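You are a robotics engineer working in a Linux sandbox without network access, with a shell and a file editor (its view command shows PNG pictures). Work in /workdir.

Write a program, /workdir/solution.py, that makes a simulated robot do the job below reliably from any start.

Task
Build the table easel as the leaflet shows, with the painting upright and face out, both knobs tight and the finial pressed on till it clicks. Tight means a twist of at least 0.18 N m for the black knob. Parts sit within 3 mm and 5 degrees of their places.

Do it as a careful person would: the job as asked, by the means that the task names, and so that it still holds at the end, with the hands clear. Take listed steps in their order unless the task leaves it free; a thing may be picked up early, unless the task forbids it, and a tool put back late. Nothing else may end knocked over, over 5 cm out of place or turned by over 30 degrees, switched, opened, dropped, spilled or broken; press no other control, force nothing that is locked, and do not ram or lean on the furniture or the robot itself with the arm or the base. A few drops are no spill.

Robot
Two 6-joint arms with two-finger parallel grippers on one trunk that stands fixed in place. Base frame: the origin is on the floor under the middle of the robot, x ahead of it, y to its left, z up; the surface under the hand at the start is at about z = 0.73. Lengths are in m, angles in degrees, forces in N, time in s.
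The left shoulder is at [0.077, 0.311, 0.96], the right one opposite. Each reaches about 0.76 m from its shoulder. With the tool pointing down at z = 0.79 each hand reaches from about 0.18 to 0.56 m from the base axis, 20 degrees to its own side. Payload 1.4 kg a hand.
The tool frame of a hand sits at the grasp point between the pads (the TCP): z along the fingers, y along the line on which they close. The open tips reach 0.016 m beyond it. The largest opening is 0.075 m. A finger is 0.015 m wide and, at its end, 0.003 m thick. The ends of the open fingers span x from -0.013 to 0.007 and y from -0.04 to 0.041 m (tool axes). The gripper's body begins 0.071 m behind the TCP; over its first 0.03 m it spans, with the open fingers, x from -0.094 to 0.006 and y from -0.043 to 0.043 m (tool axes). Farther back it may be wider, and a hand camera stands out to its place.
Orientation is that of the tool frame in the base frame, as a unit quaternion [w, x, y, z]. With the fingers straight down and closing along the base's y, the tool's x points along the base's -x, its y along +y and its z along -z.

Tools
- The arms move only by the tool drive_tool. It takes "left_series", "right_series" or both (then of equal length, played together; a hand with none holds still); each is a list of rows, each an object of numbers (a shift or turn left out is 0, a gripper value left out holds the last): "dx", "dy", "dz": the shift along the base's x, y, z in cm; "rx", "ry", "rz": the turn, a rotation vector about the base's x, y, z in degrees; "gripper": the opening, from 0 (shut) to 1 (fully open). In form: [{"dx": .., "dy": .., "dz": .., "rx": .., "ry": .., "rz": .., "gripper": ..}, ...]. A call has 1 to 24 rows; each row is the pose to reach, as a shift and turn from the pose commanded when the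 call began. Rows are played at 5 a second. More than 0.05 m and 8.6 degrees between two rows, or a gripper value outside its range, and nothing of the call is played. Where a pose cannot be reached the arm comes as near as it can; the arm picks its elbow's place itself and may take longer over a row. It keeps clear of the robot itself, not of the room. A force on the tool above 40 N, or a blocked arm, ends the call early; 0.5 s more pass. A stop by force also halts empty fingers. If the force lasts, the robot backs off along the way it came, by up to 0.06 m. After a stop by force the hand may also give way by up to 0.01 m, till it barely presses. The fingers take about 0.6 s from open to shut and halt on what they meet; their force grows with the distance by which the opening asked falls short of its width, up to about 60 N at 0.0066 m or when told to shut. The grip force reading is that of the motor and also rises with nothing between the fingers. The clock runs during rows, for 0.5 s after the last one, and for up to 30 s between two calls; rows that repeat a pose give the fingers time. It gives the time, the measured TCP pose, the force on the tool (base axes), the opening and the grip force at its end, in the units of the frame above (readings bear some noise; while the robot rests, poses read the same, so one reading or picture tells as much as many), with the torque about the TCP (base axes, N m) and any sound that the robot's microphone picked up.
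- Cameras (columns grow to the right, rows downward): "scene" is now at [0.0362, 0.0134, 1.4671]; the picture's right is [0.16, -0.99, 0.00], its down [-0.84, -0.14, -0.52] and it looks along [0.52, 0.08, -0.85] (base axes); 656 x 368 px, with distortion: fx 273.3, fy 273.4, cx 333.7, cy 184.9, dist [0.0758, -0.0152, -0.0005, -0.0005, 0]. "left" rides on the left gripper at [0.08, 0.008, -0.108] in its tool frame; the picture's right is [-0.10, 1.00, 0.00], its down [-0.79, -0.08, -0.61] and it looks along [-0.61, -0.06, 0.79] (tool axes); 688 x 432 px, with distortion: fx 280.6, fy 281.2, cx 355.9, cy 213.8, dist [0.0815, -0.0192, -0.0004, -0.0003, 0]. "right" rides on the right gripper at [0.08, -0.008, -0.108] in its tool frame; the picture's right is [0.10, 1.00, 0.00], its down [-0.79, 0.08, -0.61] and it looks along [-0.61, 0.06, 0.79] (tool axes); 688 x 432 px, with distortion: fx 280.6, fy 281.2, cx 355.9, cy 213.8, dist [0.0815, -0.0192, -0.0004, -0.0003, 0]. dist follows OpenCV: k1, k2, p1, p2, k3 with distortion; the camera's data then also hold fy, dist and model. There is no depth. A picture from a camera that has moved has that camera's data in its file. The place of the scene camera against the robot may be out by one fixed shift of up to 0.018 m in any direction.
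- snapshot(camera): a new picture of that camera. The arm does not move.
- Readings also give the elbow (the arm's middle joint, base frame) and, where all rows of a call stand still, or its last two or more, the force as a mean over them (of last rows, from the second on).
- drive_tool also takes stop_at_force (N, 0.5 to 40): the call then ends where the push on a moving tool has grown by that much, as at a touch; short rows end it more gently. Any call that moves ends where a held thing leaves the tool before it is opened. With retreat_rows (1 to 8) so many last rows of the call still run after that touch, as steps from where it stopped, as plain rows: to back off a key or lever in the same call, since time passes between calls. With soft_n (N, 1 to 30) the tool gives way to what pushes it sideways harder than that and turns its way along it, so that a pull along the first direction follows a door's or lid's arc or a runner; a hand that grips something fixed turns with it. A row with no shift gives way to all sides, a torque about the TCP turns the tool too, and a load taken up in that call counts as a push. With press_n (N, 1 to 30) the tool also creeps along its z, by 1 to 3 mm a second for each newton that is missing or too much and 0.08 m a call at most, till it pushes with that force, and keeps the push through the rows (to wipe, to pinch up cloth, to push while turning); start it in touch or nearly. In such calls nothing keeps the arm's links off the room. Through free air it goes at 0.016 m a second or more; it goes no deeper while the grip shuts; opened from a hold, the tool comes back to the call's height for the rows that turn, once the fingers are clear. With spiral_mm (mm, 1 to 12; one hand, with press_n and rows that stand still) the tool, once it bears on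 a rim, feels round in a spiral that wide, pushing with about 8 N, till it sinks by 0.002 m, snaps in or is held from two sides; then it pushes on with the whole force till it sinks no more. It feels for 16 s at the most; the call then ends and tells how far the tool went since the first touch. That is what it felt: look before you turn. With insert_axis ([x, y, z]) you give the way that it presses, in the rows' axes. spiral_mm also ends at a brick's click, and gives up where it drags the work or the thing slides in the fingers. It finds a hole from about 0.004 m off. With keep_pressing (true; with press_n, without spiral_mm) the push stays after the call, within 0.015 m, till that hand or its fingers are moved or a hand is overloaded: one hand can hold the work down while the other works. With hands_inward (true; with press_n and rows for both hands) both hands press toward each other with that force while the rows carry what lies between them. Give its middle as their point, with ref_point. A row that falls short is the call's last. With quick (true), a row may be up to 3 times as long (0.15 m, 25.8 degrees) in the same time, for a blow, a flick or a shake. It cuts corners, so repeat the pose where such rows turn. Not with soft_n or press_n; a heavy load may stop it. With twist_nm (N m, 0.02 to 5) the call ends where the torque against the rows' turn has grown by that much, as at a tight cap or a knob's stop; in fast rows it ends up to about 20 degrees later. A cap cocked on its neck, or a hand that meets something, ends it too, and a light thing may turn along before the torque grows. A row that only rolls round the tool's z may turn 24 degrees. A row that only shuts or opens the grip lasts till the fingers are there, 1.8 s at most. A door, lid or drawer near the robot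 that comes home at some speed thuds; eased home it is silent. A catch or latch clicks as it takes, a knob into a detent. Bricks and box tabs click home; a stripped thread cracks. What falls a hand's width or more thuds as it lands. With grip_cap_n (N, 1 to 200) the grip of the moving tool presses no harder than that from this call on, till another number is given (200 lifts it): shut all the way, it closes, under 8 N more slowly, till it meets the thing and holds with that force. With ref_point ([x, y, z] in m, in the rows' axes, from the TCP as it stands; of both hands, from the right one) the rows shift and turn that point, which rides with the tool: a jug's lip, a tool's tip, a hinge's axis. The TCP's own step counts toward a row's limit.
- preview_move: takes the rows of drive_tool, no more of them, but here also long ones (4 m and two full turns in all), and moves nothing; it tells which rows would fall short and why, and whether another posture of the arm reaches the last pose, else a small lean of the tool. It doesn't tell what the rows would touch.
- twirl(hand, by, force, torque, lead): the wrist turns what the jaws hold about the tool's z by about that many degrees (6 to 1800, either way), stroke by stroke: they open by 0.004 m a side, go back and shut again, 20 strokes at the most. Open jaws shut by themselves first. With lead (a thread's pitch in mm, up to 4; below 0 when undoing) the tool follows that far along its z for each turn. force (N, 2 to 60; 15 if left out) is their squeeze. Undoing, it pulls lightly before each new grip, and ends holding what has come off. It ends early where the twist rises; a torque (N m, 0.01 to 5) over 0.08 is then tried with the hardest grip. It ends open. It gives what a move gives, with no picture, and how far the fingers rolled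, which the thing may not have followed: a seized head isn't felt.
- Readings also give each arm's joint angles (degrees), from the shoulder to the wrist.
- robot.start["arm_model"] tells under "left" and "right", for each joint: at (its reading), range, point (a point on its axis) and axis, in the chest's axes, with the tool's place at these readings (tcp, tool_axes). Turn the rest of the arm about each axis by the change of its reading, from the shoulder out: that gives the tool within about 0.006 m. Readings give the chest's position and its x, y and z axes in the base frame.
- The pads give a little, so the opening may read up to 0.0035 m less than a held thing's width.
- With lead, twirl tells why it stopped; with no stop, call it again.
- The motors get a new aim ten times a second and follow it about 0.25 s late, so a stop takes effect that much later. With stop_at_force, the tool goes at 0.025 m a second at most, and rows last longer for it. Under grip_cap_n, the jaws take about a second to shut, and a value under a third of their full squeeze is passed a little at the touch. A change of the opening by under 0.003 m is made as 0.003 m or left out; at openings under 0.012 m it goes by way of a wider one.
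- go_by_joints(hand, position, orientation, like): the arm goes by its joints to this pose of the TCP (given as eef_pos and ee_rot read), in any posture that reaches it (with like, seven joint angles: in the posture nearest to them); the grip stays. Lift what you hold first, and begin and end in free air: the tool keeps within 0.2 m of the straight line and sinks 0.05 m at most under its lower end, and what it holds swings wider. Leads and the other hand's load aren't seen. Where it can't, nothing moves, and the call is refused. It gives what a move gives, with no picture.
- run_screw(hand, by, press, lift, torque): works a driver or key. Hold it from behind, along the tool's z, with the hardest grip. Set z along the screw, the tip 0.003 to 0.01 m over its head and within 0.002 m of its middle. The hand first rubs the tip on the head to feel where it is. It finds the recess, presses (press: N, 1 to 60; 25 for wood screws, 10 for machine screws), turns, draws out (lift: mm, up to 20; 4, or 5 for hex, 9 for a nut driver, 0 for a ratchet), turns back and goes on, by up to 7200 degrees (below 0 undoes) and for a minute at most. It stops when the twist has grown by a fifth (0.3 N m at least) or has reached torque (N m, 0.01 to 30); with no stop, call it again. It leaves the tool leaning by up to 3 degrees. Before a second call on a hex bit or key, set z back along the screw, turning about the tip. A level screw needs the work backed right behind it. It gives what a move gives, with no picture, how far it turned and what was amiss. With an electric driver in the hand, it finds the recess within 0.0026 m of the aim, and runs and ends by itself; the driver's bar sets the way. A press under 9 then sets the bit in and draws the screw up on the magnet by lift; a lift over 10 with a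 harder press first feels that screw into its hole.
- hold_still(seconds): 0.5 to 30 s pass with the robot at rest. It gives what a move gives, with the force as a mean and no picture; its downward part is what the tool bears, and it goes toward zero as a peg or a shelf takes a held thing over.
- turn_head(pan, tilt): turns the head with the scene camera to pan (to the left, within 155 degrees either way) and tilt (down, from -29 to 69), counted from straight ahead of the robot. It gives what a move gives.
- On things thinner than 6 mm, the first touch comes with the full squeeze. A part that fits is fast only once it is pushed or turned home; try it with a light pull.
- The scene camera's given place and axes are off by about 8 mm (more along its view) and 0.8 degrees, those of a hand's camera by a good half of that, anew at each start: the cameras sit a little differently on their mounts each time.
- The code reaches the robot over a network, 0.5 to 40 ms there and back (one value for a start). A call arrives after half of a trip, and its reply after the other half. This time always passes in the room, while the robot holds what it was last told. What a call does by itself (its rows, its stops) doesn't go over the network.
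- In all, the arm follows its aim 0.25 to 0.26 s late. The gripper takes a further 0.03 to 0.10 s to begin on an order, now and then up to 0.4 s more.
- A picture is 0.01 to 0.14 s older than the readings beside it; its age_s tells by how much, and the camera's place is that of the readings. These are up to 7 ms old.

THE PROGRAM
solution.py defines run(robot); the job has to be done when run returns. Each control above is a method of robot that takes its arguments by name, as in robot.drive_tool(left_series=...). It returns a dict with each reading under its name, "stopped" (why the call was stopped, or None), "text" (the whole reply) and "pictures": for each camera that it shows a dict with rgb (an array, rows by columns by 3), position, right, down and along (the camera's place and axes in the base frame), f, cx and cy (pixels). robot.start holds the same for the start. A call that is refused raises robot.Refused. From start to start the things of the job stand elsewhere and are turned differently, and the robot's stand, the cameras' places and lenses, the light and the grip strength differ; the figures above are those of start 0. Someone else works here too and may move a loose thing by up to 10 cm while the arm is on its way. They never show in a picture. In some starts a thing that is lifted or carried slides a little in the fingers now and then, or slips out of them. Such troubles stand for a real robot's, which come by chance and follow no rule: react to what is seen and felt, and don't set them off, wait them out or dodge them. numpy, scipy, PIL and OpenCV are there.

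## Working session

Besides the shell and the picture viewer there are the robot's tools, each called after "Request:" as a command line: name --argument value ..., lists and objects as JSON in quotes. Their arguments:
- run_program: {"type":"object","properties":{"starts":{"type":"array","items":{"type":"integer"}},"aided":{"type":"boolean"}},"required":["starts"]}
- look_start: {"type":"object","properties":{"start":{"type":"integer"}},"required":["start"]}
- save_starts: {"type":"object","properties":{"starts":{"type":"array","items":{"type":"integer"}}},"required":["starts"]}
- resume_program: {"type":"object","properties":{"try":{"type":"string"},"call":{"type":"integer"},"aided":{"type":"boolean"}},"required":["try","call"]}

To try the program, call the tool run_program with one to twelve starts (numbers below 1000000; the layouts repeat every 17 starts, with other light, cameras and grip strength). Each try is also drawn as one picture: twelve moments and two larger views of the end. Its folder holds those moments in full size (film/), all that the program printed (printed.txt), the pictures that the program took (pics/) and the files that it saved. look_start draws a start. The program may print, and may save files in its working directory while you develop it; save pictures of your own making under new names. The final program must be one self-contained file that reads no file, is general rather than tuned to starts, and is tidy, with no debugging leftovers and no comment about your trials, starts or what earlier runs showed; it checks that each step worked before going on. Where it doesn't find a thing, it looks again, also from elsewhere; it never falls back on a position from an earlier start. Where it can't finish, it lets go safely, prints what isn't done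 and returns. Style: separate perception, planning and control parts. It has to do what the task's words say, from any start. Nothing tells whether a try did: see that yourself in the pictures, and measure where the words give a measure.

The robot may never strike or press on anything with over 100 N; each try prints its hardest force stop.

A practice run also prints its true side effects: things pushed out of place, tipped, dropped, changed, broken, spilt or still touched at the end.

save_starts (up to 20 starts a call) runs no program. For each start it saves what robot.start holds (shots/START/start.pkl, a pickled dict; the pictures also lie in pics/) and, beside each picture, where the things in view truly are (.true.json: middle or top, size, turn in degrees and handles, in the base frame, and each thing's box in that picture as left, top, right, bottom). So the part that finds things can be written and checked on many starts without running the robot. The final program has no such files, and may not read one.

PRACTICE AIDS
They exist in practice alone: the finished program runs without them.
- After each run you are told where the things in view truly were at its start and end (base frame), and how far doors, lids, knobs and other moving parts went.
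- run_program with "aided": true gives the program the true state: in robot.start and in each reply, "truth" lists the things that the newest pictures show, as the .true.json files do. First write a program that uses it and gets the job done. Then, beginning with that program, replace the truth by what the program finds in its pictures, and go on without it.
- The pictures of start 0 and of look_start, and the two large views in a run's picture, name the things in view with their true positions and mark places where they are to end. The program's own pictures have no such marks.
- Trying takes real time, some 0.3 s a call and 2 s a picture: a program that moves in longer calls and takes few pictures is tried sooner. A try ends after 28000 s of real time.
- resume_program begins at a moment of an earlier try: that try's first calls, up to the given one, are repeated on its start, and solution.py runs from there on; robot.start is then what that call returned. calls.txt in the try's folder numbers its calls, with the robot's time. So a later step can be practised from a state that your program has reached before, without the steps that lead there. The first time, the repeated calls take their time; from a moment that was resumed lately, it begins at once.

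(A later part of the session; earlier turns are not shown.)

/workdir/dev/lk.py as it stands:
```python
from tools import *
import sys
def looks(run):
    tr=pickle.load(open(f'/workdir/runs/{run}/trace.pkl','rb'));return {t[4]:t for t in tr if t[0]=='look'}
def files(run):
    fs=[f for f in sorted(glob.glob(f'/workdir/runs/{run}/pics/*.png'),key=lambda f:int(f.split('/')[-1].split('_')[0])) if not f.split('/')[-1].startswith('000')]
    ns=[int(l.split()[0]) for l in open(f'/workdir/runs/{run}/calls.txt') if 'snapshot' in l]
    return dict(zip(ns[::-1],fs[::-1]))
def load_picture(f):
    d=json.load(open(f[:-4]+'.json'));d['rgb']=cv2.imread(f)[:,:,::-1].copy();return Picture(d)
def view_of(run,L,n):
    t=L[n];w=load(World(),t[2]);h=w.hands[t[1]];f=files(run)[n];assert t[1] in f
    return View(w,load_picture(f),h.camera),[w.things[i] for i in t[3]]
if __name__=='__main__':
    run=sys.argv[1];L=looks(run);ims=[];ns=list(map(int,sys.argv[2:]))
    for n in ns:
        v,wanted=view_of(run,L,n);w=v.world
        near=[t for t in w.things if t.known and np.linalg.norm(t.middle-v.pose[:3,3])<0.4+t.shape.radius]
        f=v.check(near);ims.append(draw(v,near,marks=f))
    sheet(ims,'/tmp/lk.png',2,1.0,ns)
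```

View /tmp/lk_a.png

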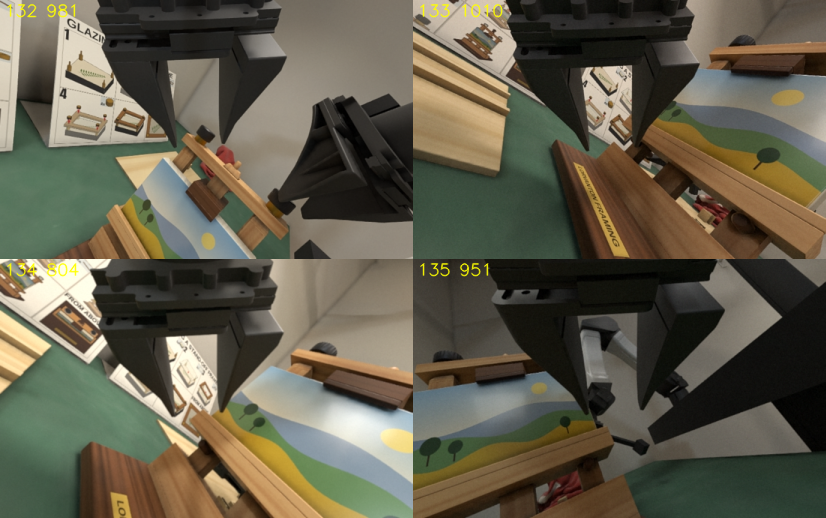

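View /tmp/lk_b.png

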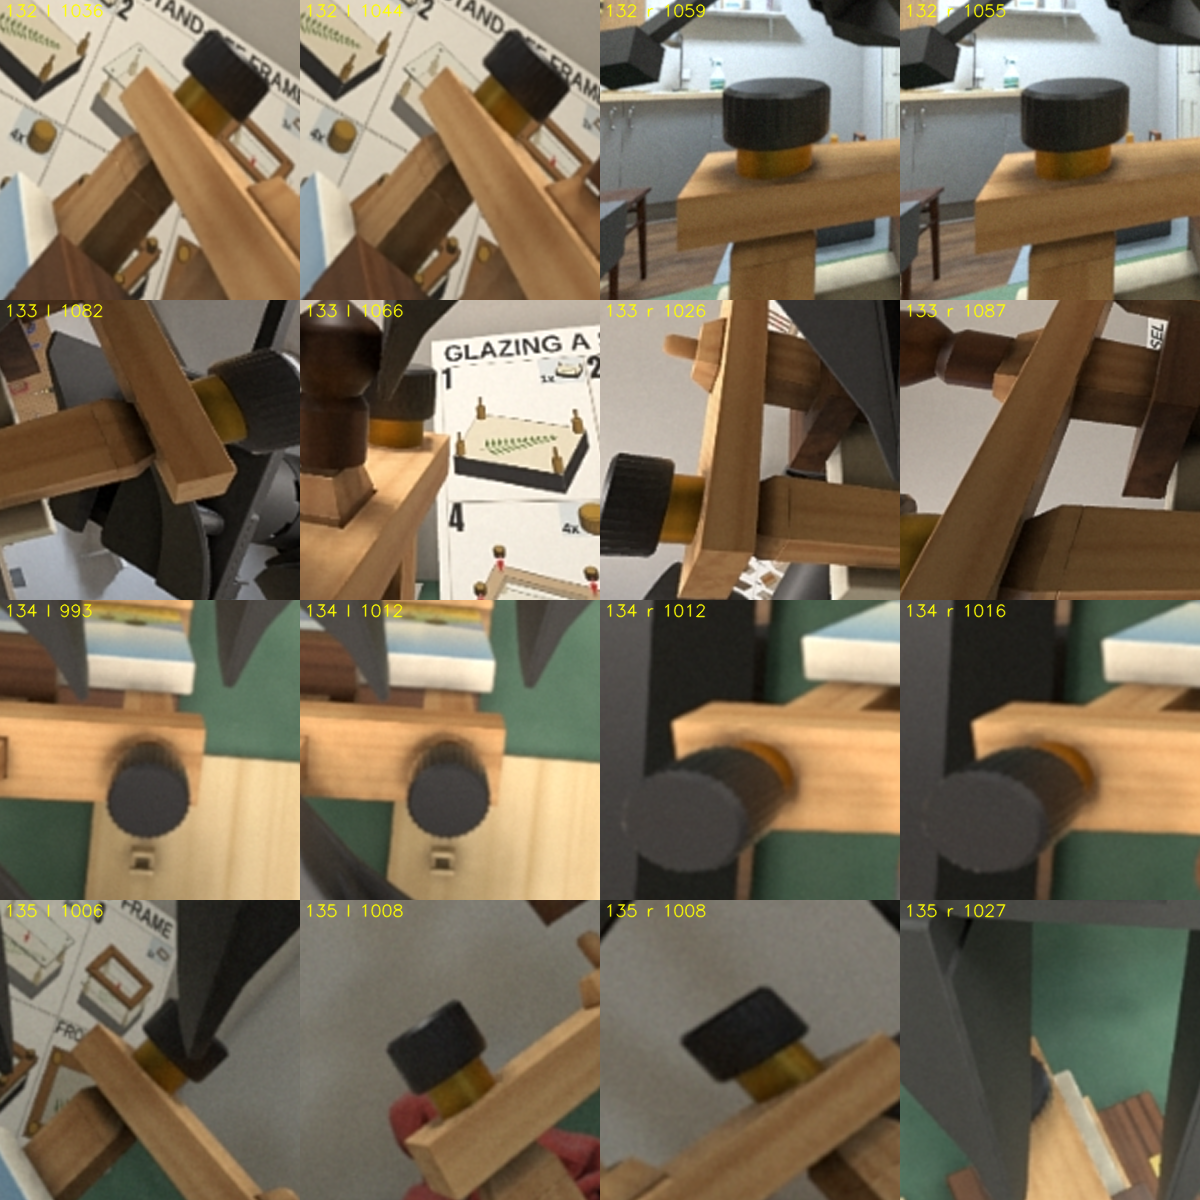

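```bash
cd /workdir/dev; cat fin.py; sed -n 4060,4155p ../solution.py
```

```text
from lk import *
ims=[];tags=[]
for a in sys.argv[1:]:
    run,*v=a.split(',');x,y,h=map(float,v);B=shift(x,y,TABLE_Z)@turn_z(h*DEG)@EASEL;F=files(run);ns=sorted(F)[-45:]
    for st in steps_of('collar'):
        c=apply(B@st.place,st.kind.shape.middle);cand=[]
        for n in ns:
            if 'scene' in F[n]: continue
            d=json.load(open(F[n][:-4]+'.json'));C=pose(np.c_[d['right'],d['down'],d['along']],d['position']);l=apply(inverse(C),c)
            if l[2]<0.05: continue
            px=np.array([d['cx'],d['cy']])+d['f']*l[:2]/l[2]*(1+0.08*(l[:2]@l[:2])/l[2]**2)
            if not(25<px[0]<660 and 15<px[1]<260): continue
            el=abs(90-angle_between(C[:3,3]-c,B[:3,2])/DEG);cand.append((el+100*np.linalg.norm(l),n,px,np.linalg.norm(l)))
        cand.sort(key=lambda t:t[0])
        for k in range(2):
            if k>=len(cand): ims.append(np.zeros((300,300,3),np.uint8));tags.append('');continue
            _,n,px,dist=cand[k];z=-300/(281*0.11/dist);M=np.array([[z,0,150-z*px[0]],[0,z,150-z*px[1]]])
            ims.append(cv2.warpAffine(cv2.imread(F[n]),M,(300,300),flags=cv2.INTER_CUBIC));tags.append(f'{run[-3:]} {st.name[0]} {n}')
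sheet(ims,'/tmp/lk.png',4,1.0,tags)
        if self.handling.attempt and not isinstance(setback, (Slipped, TurnedRound)):
            self.planner.failures.append(self.handling.attempt)
        self.handling.attempt = None
        thing = setback.thing if isinstance(setback, Missing) else None
        hand = thing and thing.holder
        if hand and not isinstance(setback, Slipped) and thing.kind.fills(hand.opening, thing.width):
            self.handling.shake(hand, 3, 5)
        elif thing is self.world.one("painting") and thing.place in self.done:
            self.let_go()
            self.make_sure_of(thing.place)
        elif thing is self.base or thing and not (thing.place and (thing.place in self.done or self.look_at(thing.place))):
            if hand:
                self.world.forget(thing)
                self.handling.open_and_withdraw(hand, thing.width)
            self.scouting.park_hands()
            self.world.forget(thing)
            thing.place = thing.place if thing is self.base else None

    def work_at(self, step, action, setback=None):
        """Does some work on a step's part, if need be in several tries. A knob is done only once it is tight."""
        self.planner.failures = []
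        for _ in range(self.TRIES):
            try:
                if setback:
                    self.recover(setback)
                self.scouting.catch_up(step.kind)
                action(step)
                if step.kind.name != "knob" or self.world.at(step).fast:
                    self.done.add(step)
                return
            except Setback as trouble:
                setback = trouble
                print(f"{step.name}: {setback}")
        if not (self.world.at(step) and self.base.known):
            raise Defeat(str(setback))

    def fit_all(self, *names):
        for step in steps_of(*names):
            self.work_at(step, self.fit)

    def look_back(self, *names, slack=0.0):
        """Looks again at parts that only friction keeps at their places, and sets right those that have crept."""
        for step in steps_of(*names):
            self.look_at(step)
            if self.is_home(step, slack):
                self.done.add(step)
                continue
            self.work_at(step, self.fit)
            if np.linalg.norm(self.world.misplacement(step)) > 3 * MM:
                self.done.discard(step)

    def make_sure_of(self, step):
        """Looks again at a part that lies loose at its place, and fetches it back if it has come off."""
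        if not self.look_at(step):
            self.done.discard(step)
            self.work_at(step, self.fit, Missing(self.world.at(step)))

    def build(self):
        """Both knobs go on before either is tightened, for that can shake an uncovered collar off its stud."""
        self.work_at(STEPS[0], self.stand_base)
        self.fit_all("mast", "upright", "peg")
        self.look_back("peg")
        self.fit_all("ledge", "painting", "holder", "rail", "collar")
        self.look_back("peg", slack=self.SLACK)
        for collar, knob in zip(steps_of("collar"), steps_of("knob")):
            self.make_sure_of(collar)
            self.work_at(knob, self.fit)
        for knob in steps_of("knob"):
            self.work_at(knob, self.tighten)
            self.look_back("peg", slack=self.SLACK)
        self.fit_all("finial")
        self.look_back("peg", "painting")

    def let_go(self):
        """Puts down whatever a hand still holds, and takes both hands clear."""
        for thing in self.world.things:
            if thing.holder:
                space = self.planner.space(without=thing)
                takers = self.planner.takers(thing, space)
                route = self.planner.by_table(thing.kind, takers, {}, space) or self.planner.anyhow(thing, space)
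                with contextlib.suppress(Missing):
                    self.handling.put_down(thing, route.pose)
        self.scouting.park_hands()

    def run(self):
        for stage in (self.build, self.let_go):
            try:
                stage()
            except Exception as trouble:
                print(f"Giving up: {trouble}")
        undone = [step.name for step in STEPS if step not in self.done]
        print("Not done: " + ", ".join(undone) if undone else "The easel is built.")


def run(robot):
    Job(robot).run()
```

View /workdir/runs/055_start134/film.png

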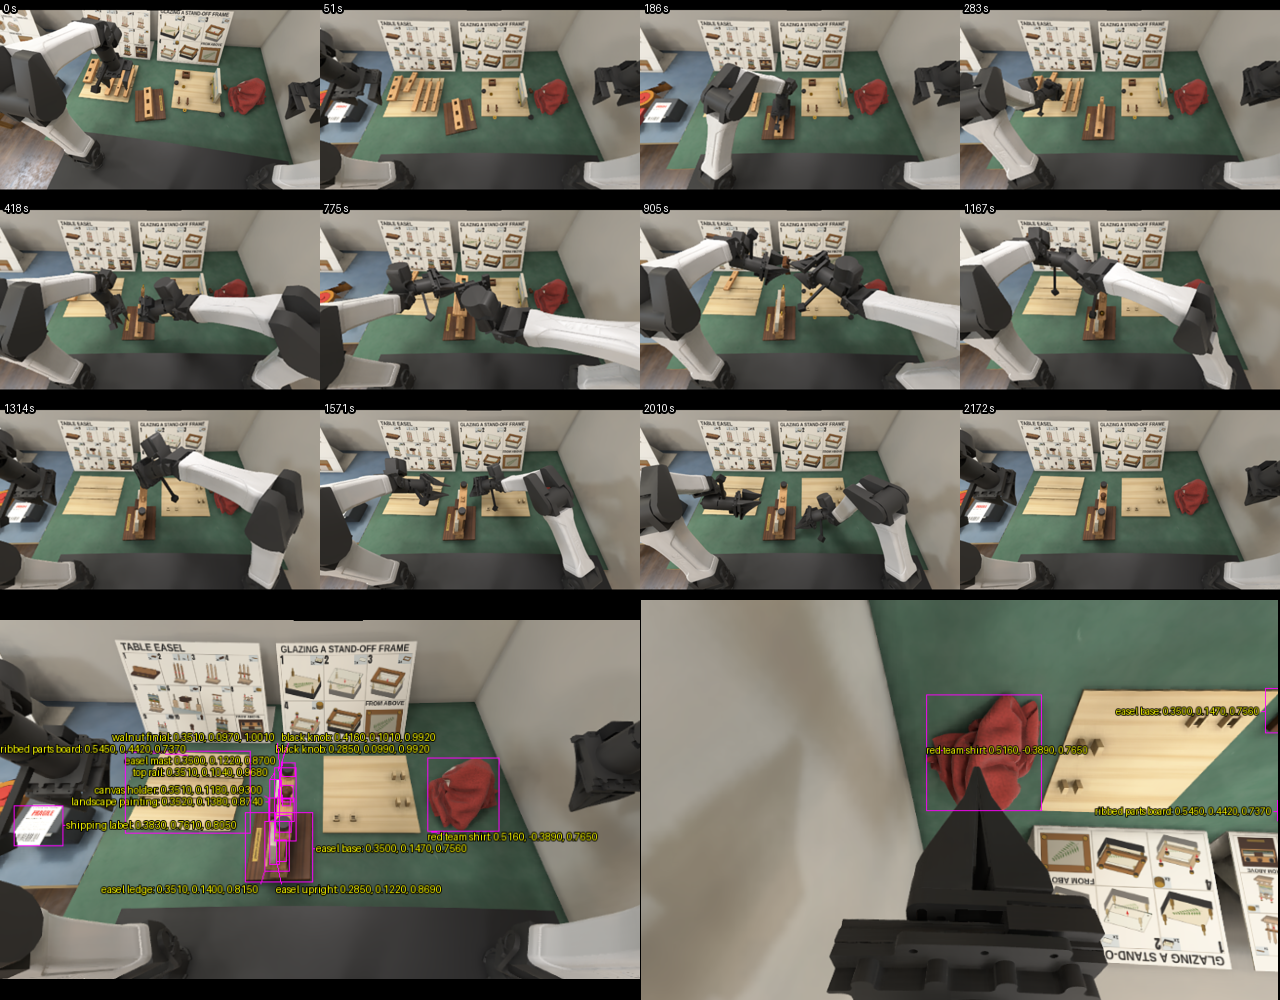

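```bash
cd /workdir/dev; sed 's/\[-45:\]/[-130:]/' fin.py > fin3.py; python fin3.py 055_start134,0.35,0.147,-179; cp /tmp/lk.png /tmp/lk_a.png
sed -e "s/steps_of('collar')/steps_of('peg')/" -e 's/\[-45:\]/[-14:]/' -e 's/px\[1\]<260/px[1]<410/' -e 's/el+100\*np/0.2*el+100*np/' fin.py > fin4.py
python fin4.py 054_start128,0.342,-0.088,155 054_start129,0.356,-0.004,167 054_start130,0.438,0.029,173 055_start132,0.402,-0.025,179 055_start133,0.402,0.062,179; cp /tmp/lk.png /tmp/lk_b.png
python - <<'E'
import numpy as np
R={128:([.342,-.088],155,dict(ledge=[.339,-.094,.815],rail=[.324,-.127,.968],painting=[.339,-.097,.874],holder=[.33,-.114,.931],finial=[.321,-.133,1.001],peg=[.397,-.125,.799])),
129:([.356,-.004],167,dict(ledge=[.355,-.011,.815],rail=[.347,-.046,.968],painting=[.356,-.013,.874],holder=[.35,-.032,.931],finial=[.345,-.052,1.001],peg=[.418,-.031,.799])),
130:([.438,.029],173,dict(ledge=[.437,.022,.815],rail=[.432,-.014,.968],painting=[.436,.02,.874],holder=[.434,0,.931],finial=[.431,-.02,1.001],peg=[.501,.009,.799])),
131:([.415,.006],-171,dict(ledge=[.416,-.001,.815],rail=[.422,-.037,.968],painting=[.415,-.003,.874],holder=[.42,-.022,.931],finial=[.423,-.043,1.001],peg=[.482,.004,.798])),
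132:([.402,-.025],179,dict(ledge=[.403,-.032,.815],rail=[.401,-.068,.968],painting=[.403,-.034,.874],holder=[.402,-.054,.931],finial=[.401,-.074,1.001],peg=[.468,-.038,.799])),
133:([.402,.062],179,dict(ledge=[.403,.055,.815],rail=[.402,.019,.968],painting=[.403,.053,.874],holder=[.402,.033,.931],finial=[.402,.013,1.001],peg=[.468,.049,.799])),
134:([.35,.147],-179,dict(ledge=[.351,.14,.815],rail=[.351,.104,.968],painting=[.352,.138,.874],holder=[.351,.118,.93],finial=[.351,.097,1.001],peg=[.416,.135,.799])),
135:([.437,.032],-168,dict(ledge=[.438,.025,.815],rail=[.446,-.011,.968],painting=[.439,.023,.874],holder=[.443,.003,.931],finial=[.447,-.017,1.001],peg=[.504,.034,.799]))}
for s,(b,h,P) in R.items():
    c,n=np.cos(np.radians(h)),np.sin(np.radians(h));M=np.array([[c,n],[-n,c]])
    print(s,{k:tuple(float(x) for x in np.round(1000*M@(np.array(v[:2])-b),1)) for k,v in P.items()})
E
grep -n -i "click" ../solution.py
```

```text
128 {'ledge': (0.2, 6.7), 'rail': (-0.2, 43.0), 'painting': (-1.1, 9.4), 'holder': (-0.1, 28.6), 'finial': (0.0, 49.7), 'peg': (-65.5, 10.3)}
129 {'ledge': (-0.6, 7.0), 'rail': (-0.7, 42.9), 'painting': (-2.0, 8.8), 'holder': (-0.5, 28.6), 'finial': (-0.1, 49.2), 'peg': (-66.5, 12.4)}
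130 {'ledge': (0.1, 7.1), 'rail': (0.7, 43.4), 'painting': (0.9, 9.2), 'holder': (0.4, 29.3), 'finial': (1.0, 49.5), 'peg': (-65.0, 12.2)}
131 {'ledge': (0.1, 7.1), 'rail': (-0.2, 43.6), 'painting': (1.4, 8.9), 'holder': (-0.6, 28.4), 'finial': (-0.2, 49.6), 'peg': (-65.9, 12.5)}
132 {'ledge': (-1.1, 7.0), 'rail': (0.2, 43.0), 'painting': (-1.2, 9.0), 'holder': (-0.5, 29.0), 'finial': (0.1, 49.0), 'peg': (-66.2, 11.8)}
133 {'ledge': (-1.1, 7.0), 'rail': (-0.8, 43.0), 'painting': (-1.2, 9.0), 'holder': (-0.5, 29.0), 'finial': (-0.9, 49.0), 'peg': (-66.2, 11.8)}
134 {'ledge': (-0.9, 7.0), 'rail': (-0.2, 43.0), 'painting': (-1.8, 9.0), 'holder': (-0.5, 29.0), 'finial': (-0.1, 50.0), 'peg': (-65.8, 13.2)}
135 {'ledge': (0.5, 7.1), 'rail': (0.1, 43.9), 'painting': (-0.1, 9.2), 'holder': (0.2, 29.6), 'finial': (0.4, 50.0), 'peg': (-66.0, 12.0)}
2928:        self.clicks = 0
2942:        self.clicks += bool(re.search("heard.*(snap|click)", reply["text"]))
3778:    """The finial is pushed on till it clicks."""
3782:        self.clicks_before = self.rig.clicks
3794:            if self.rig.clicks > self.clicks_before:
3797:        raise Setback("the finial does not click")
```

View /tmp/lk_a.png

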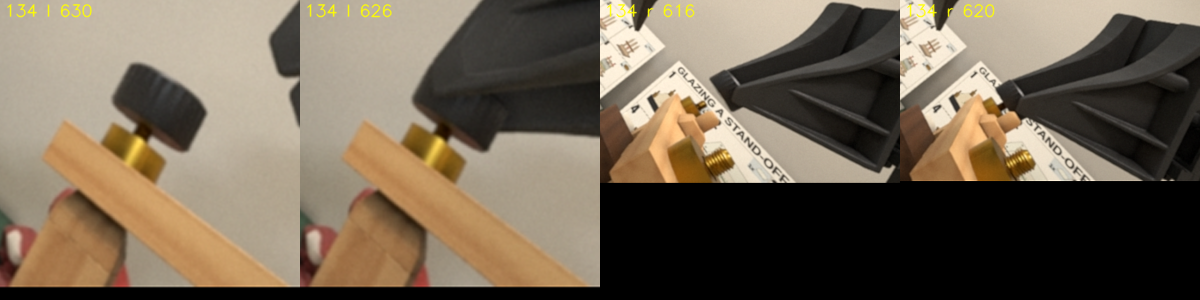

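View /tmp/lk_b.png

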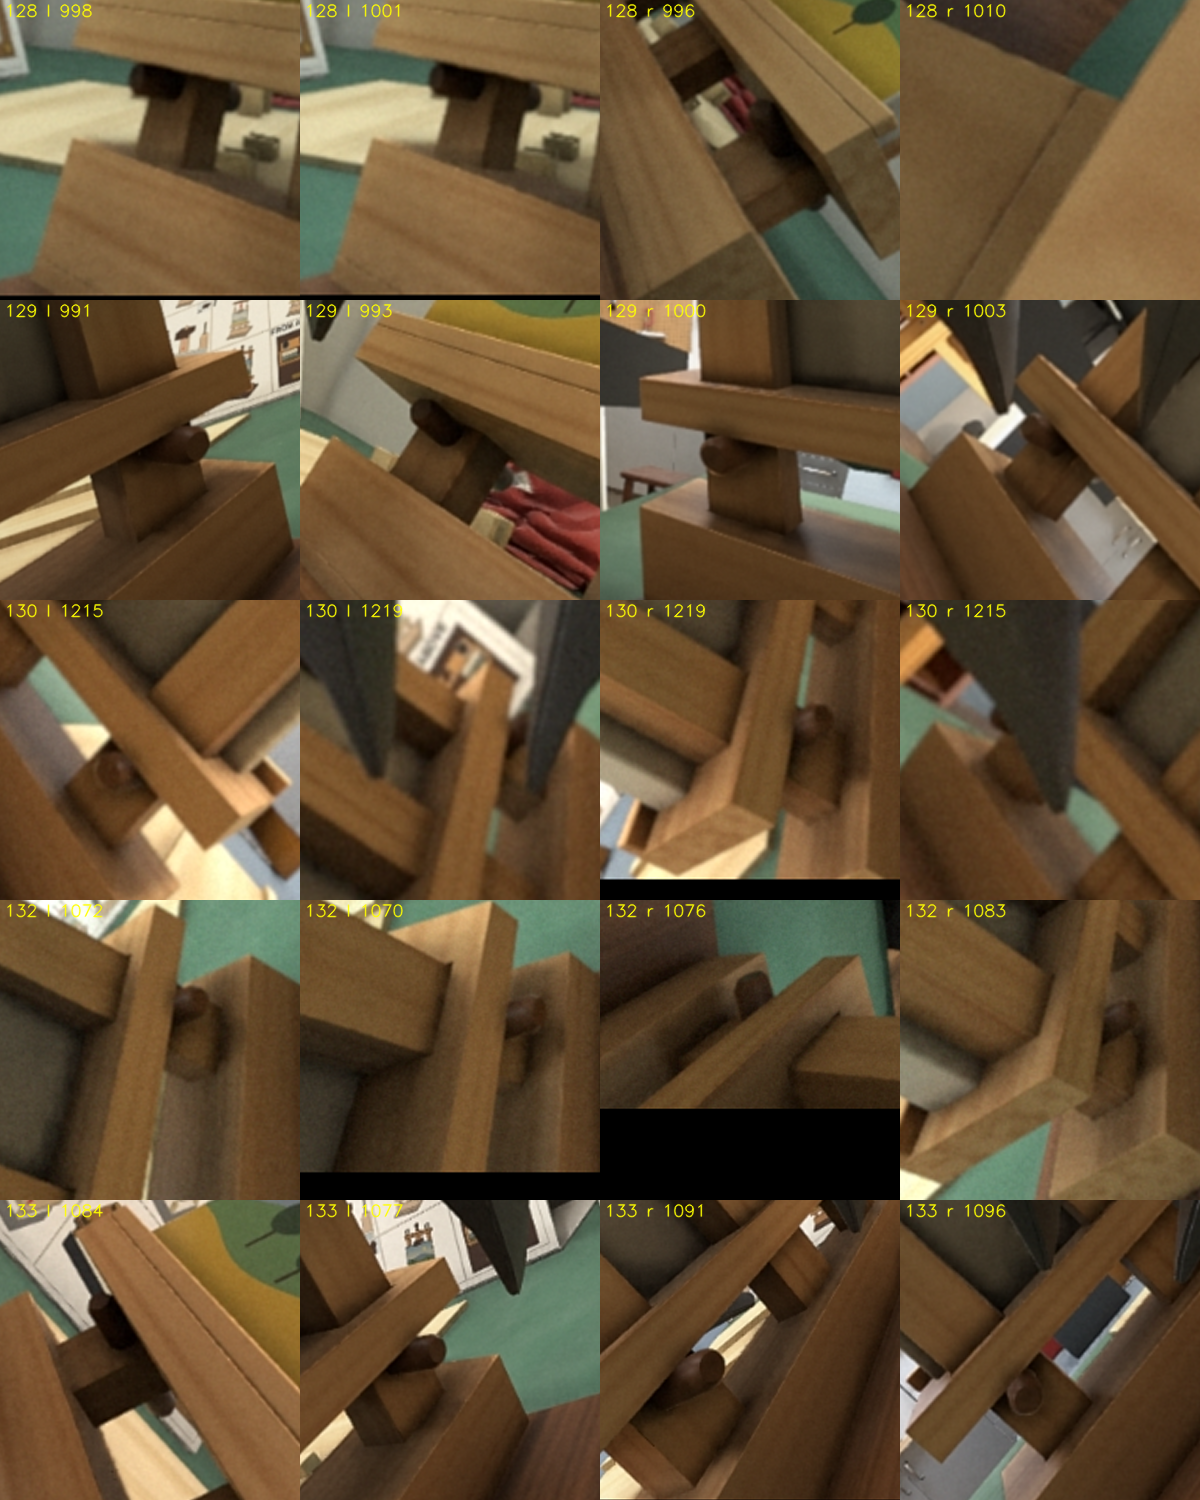

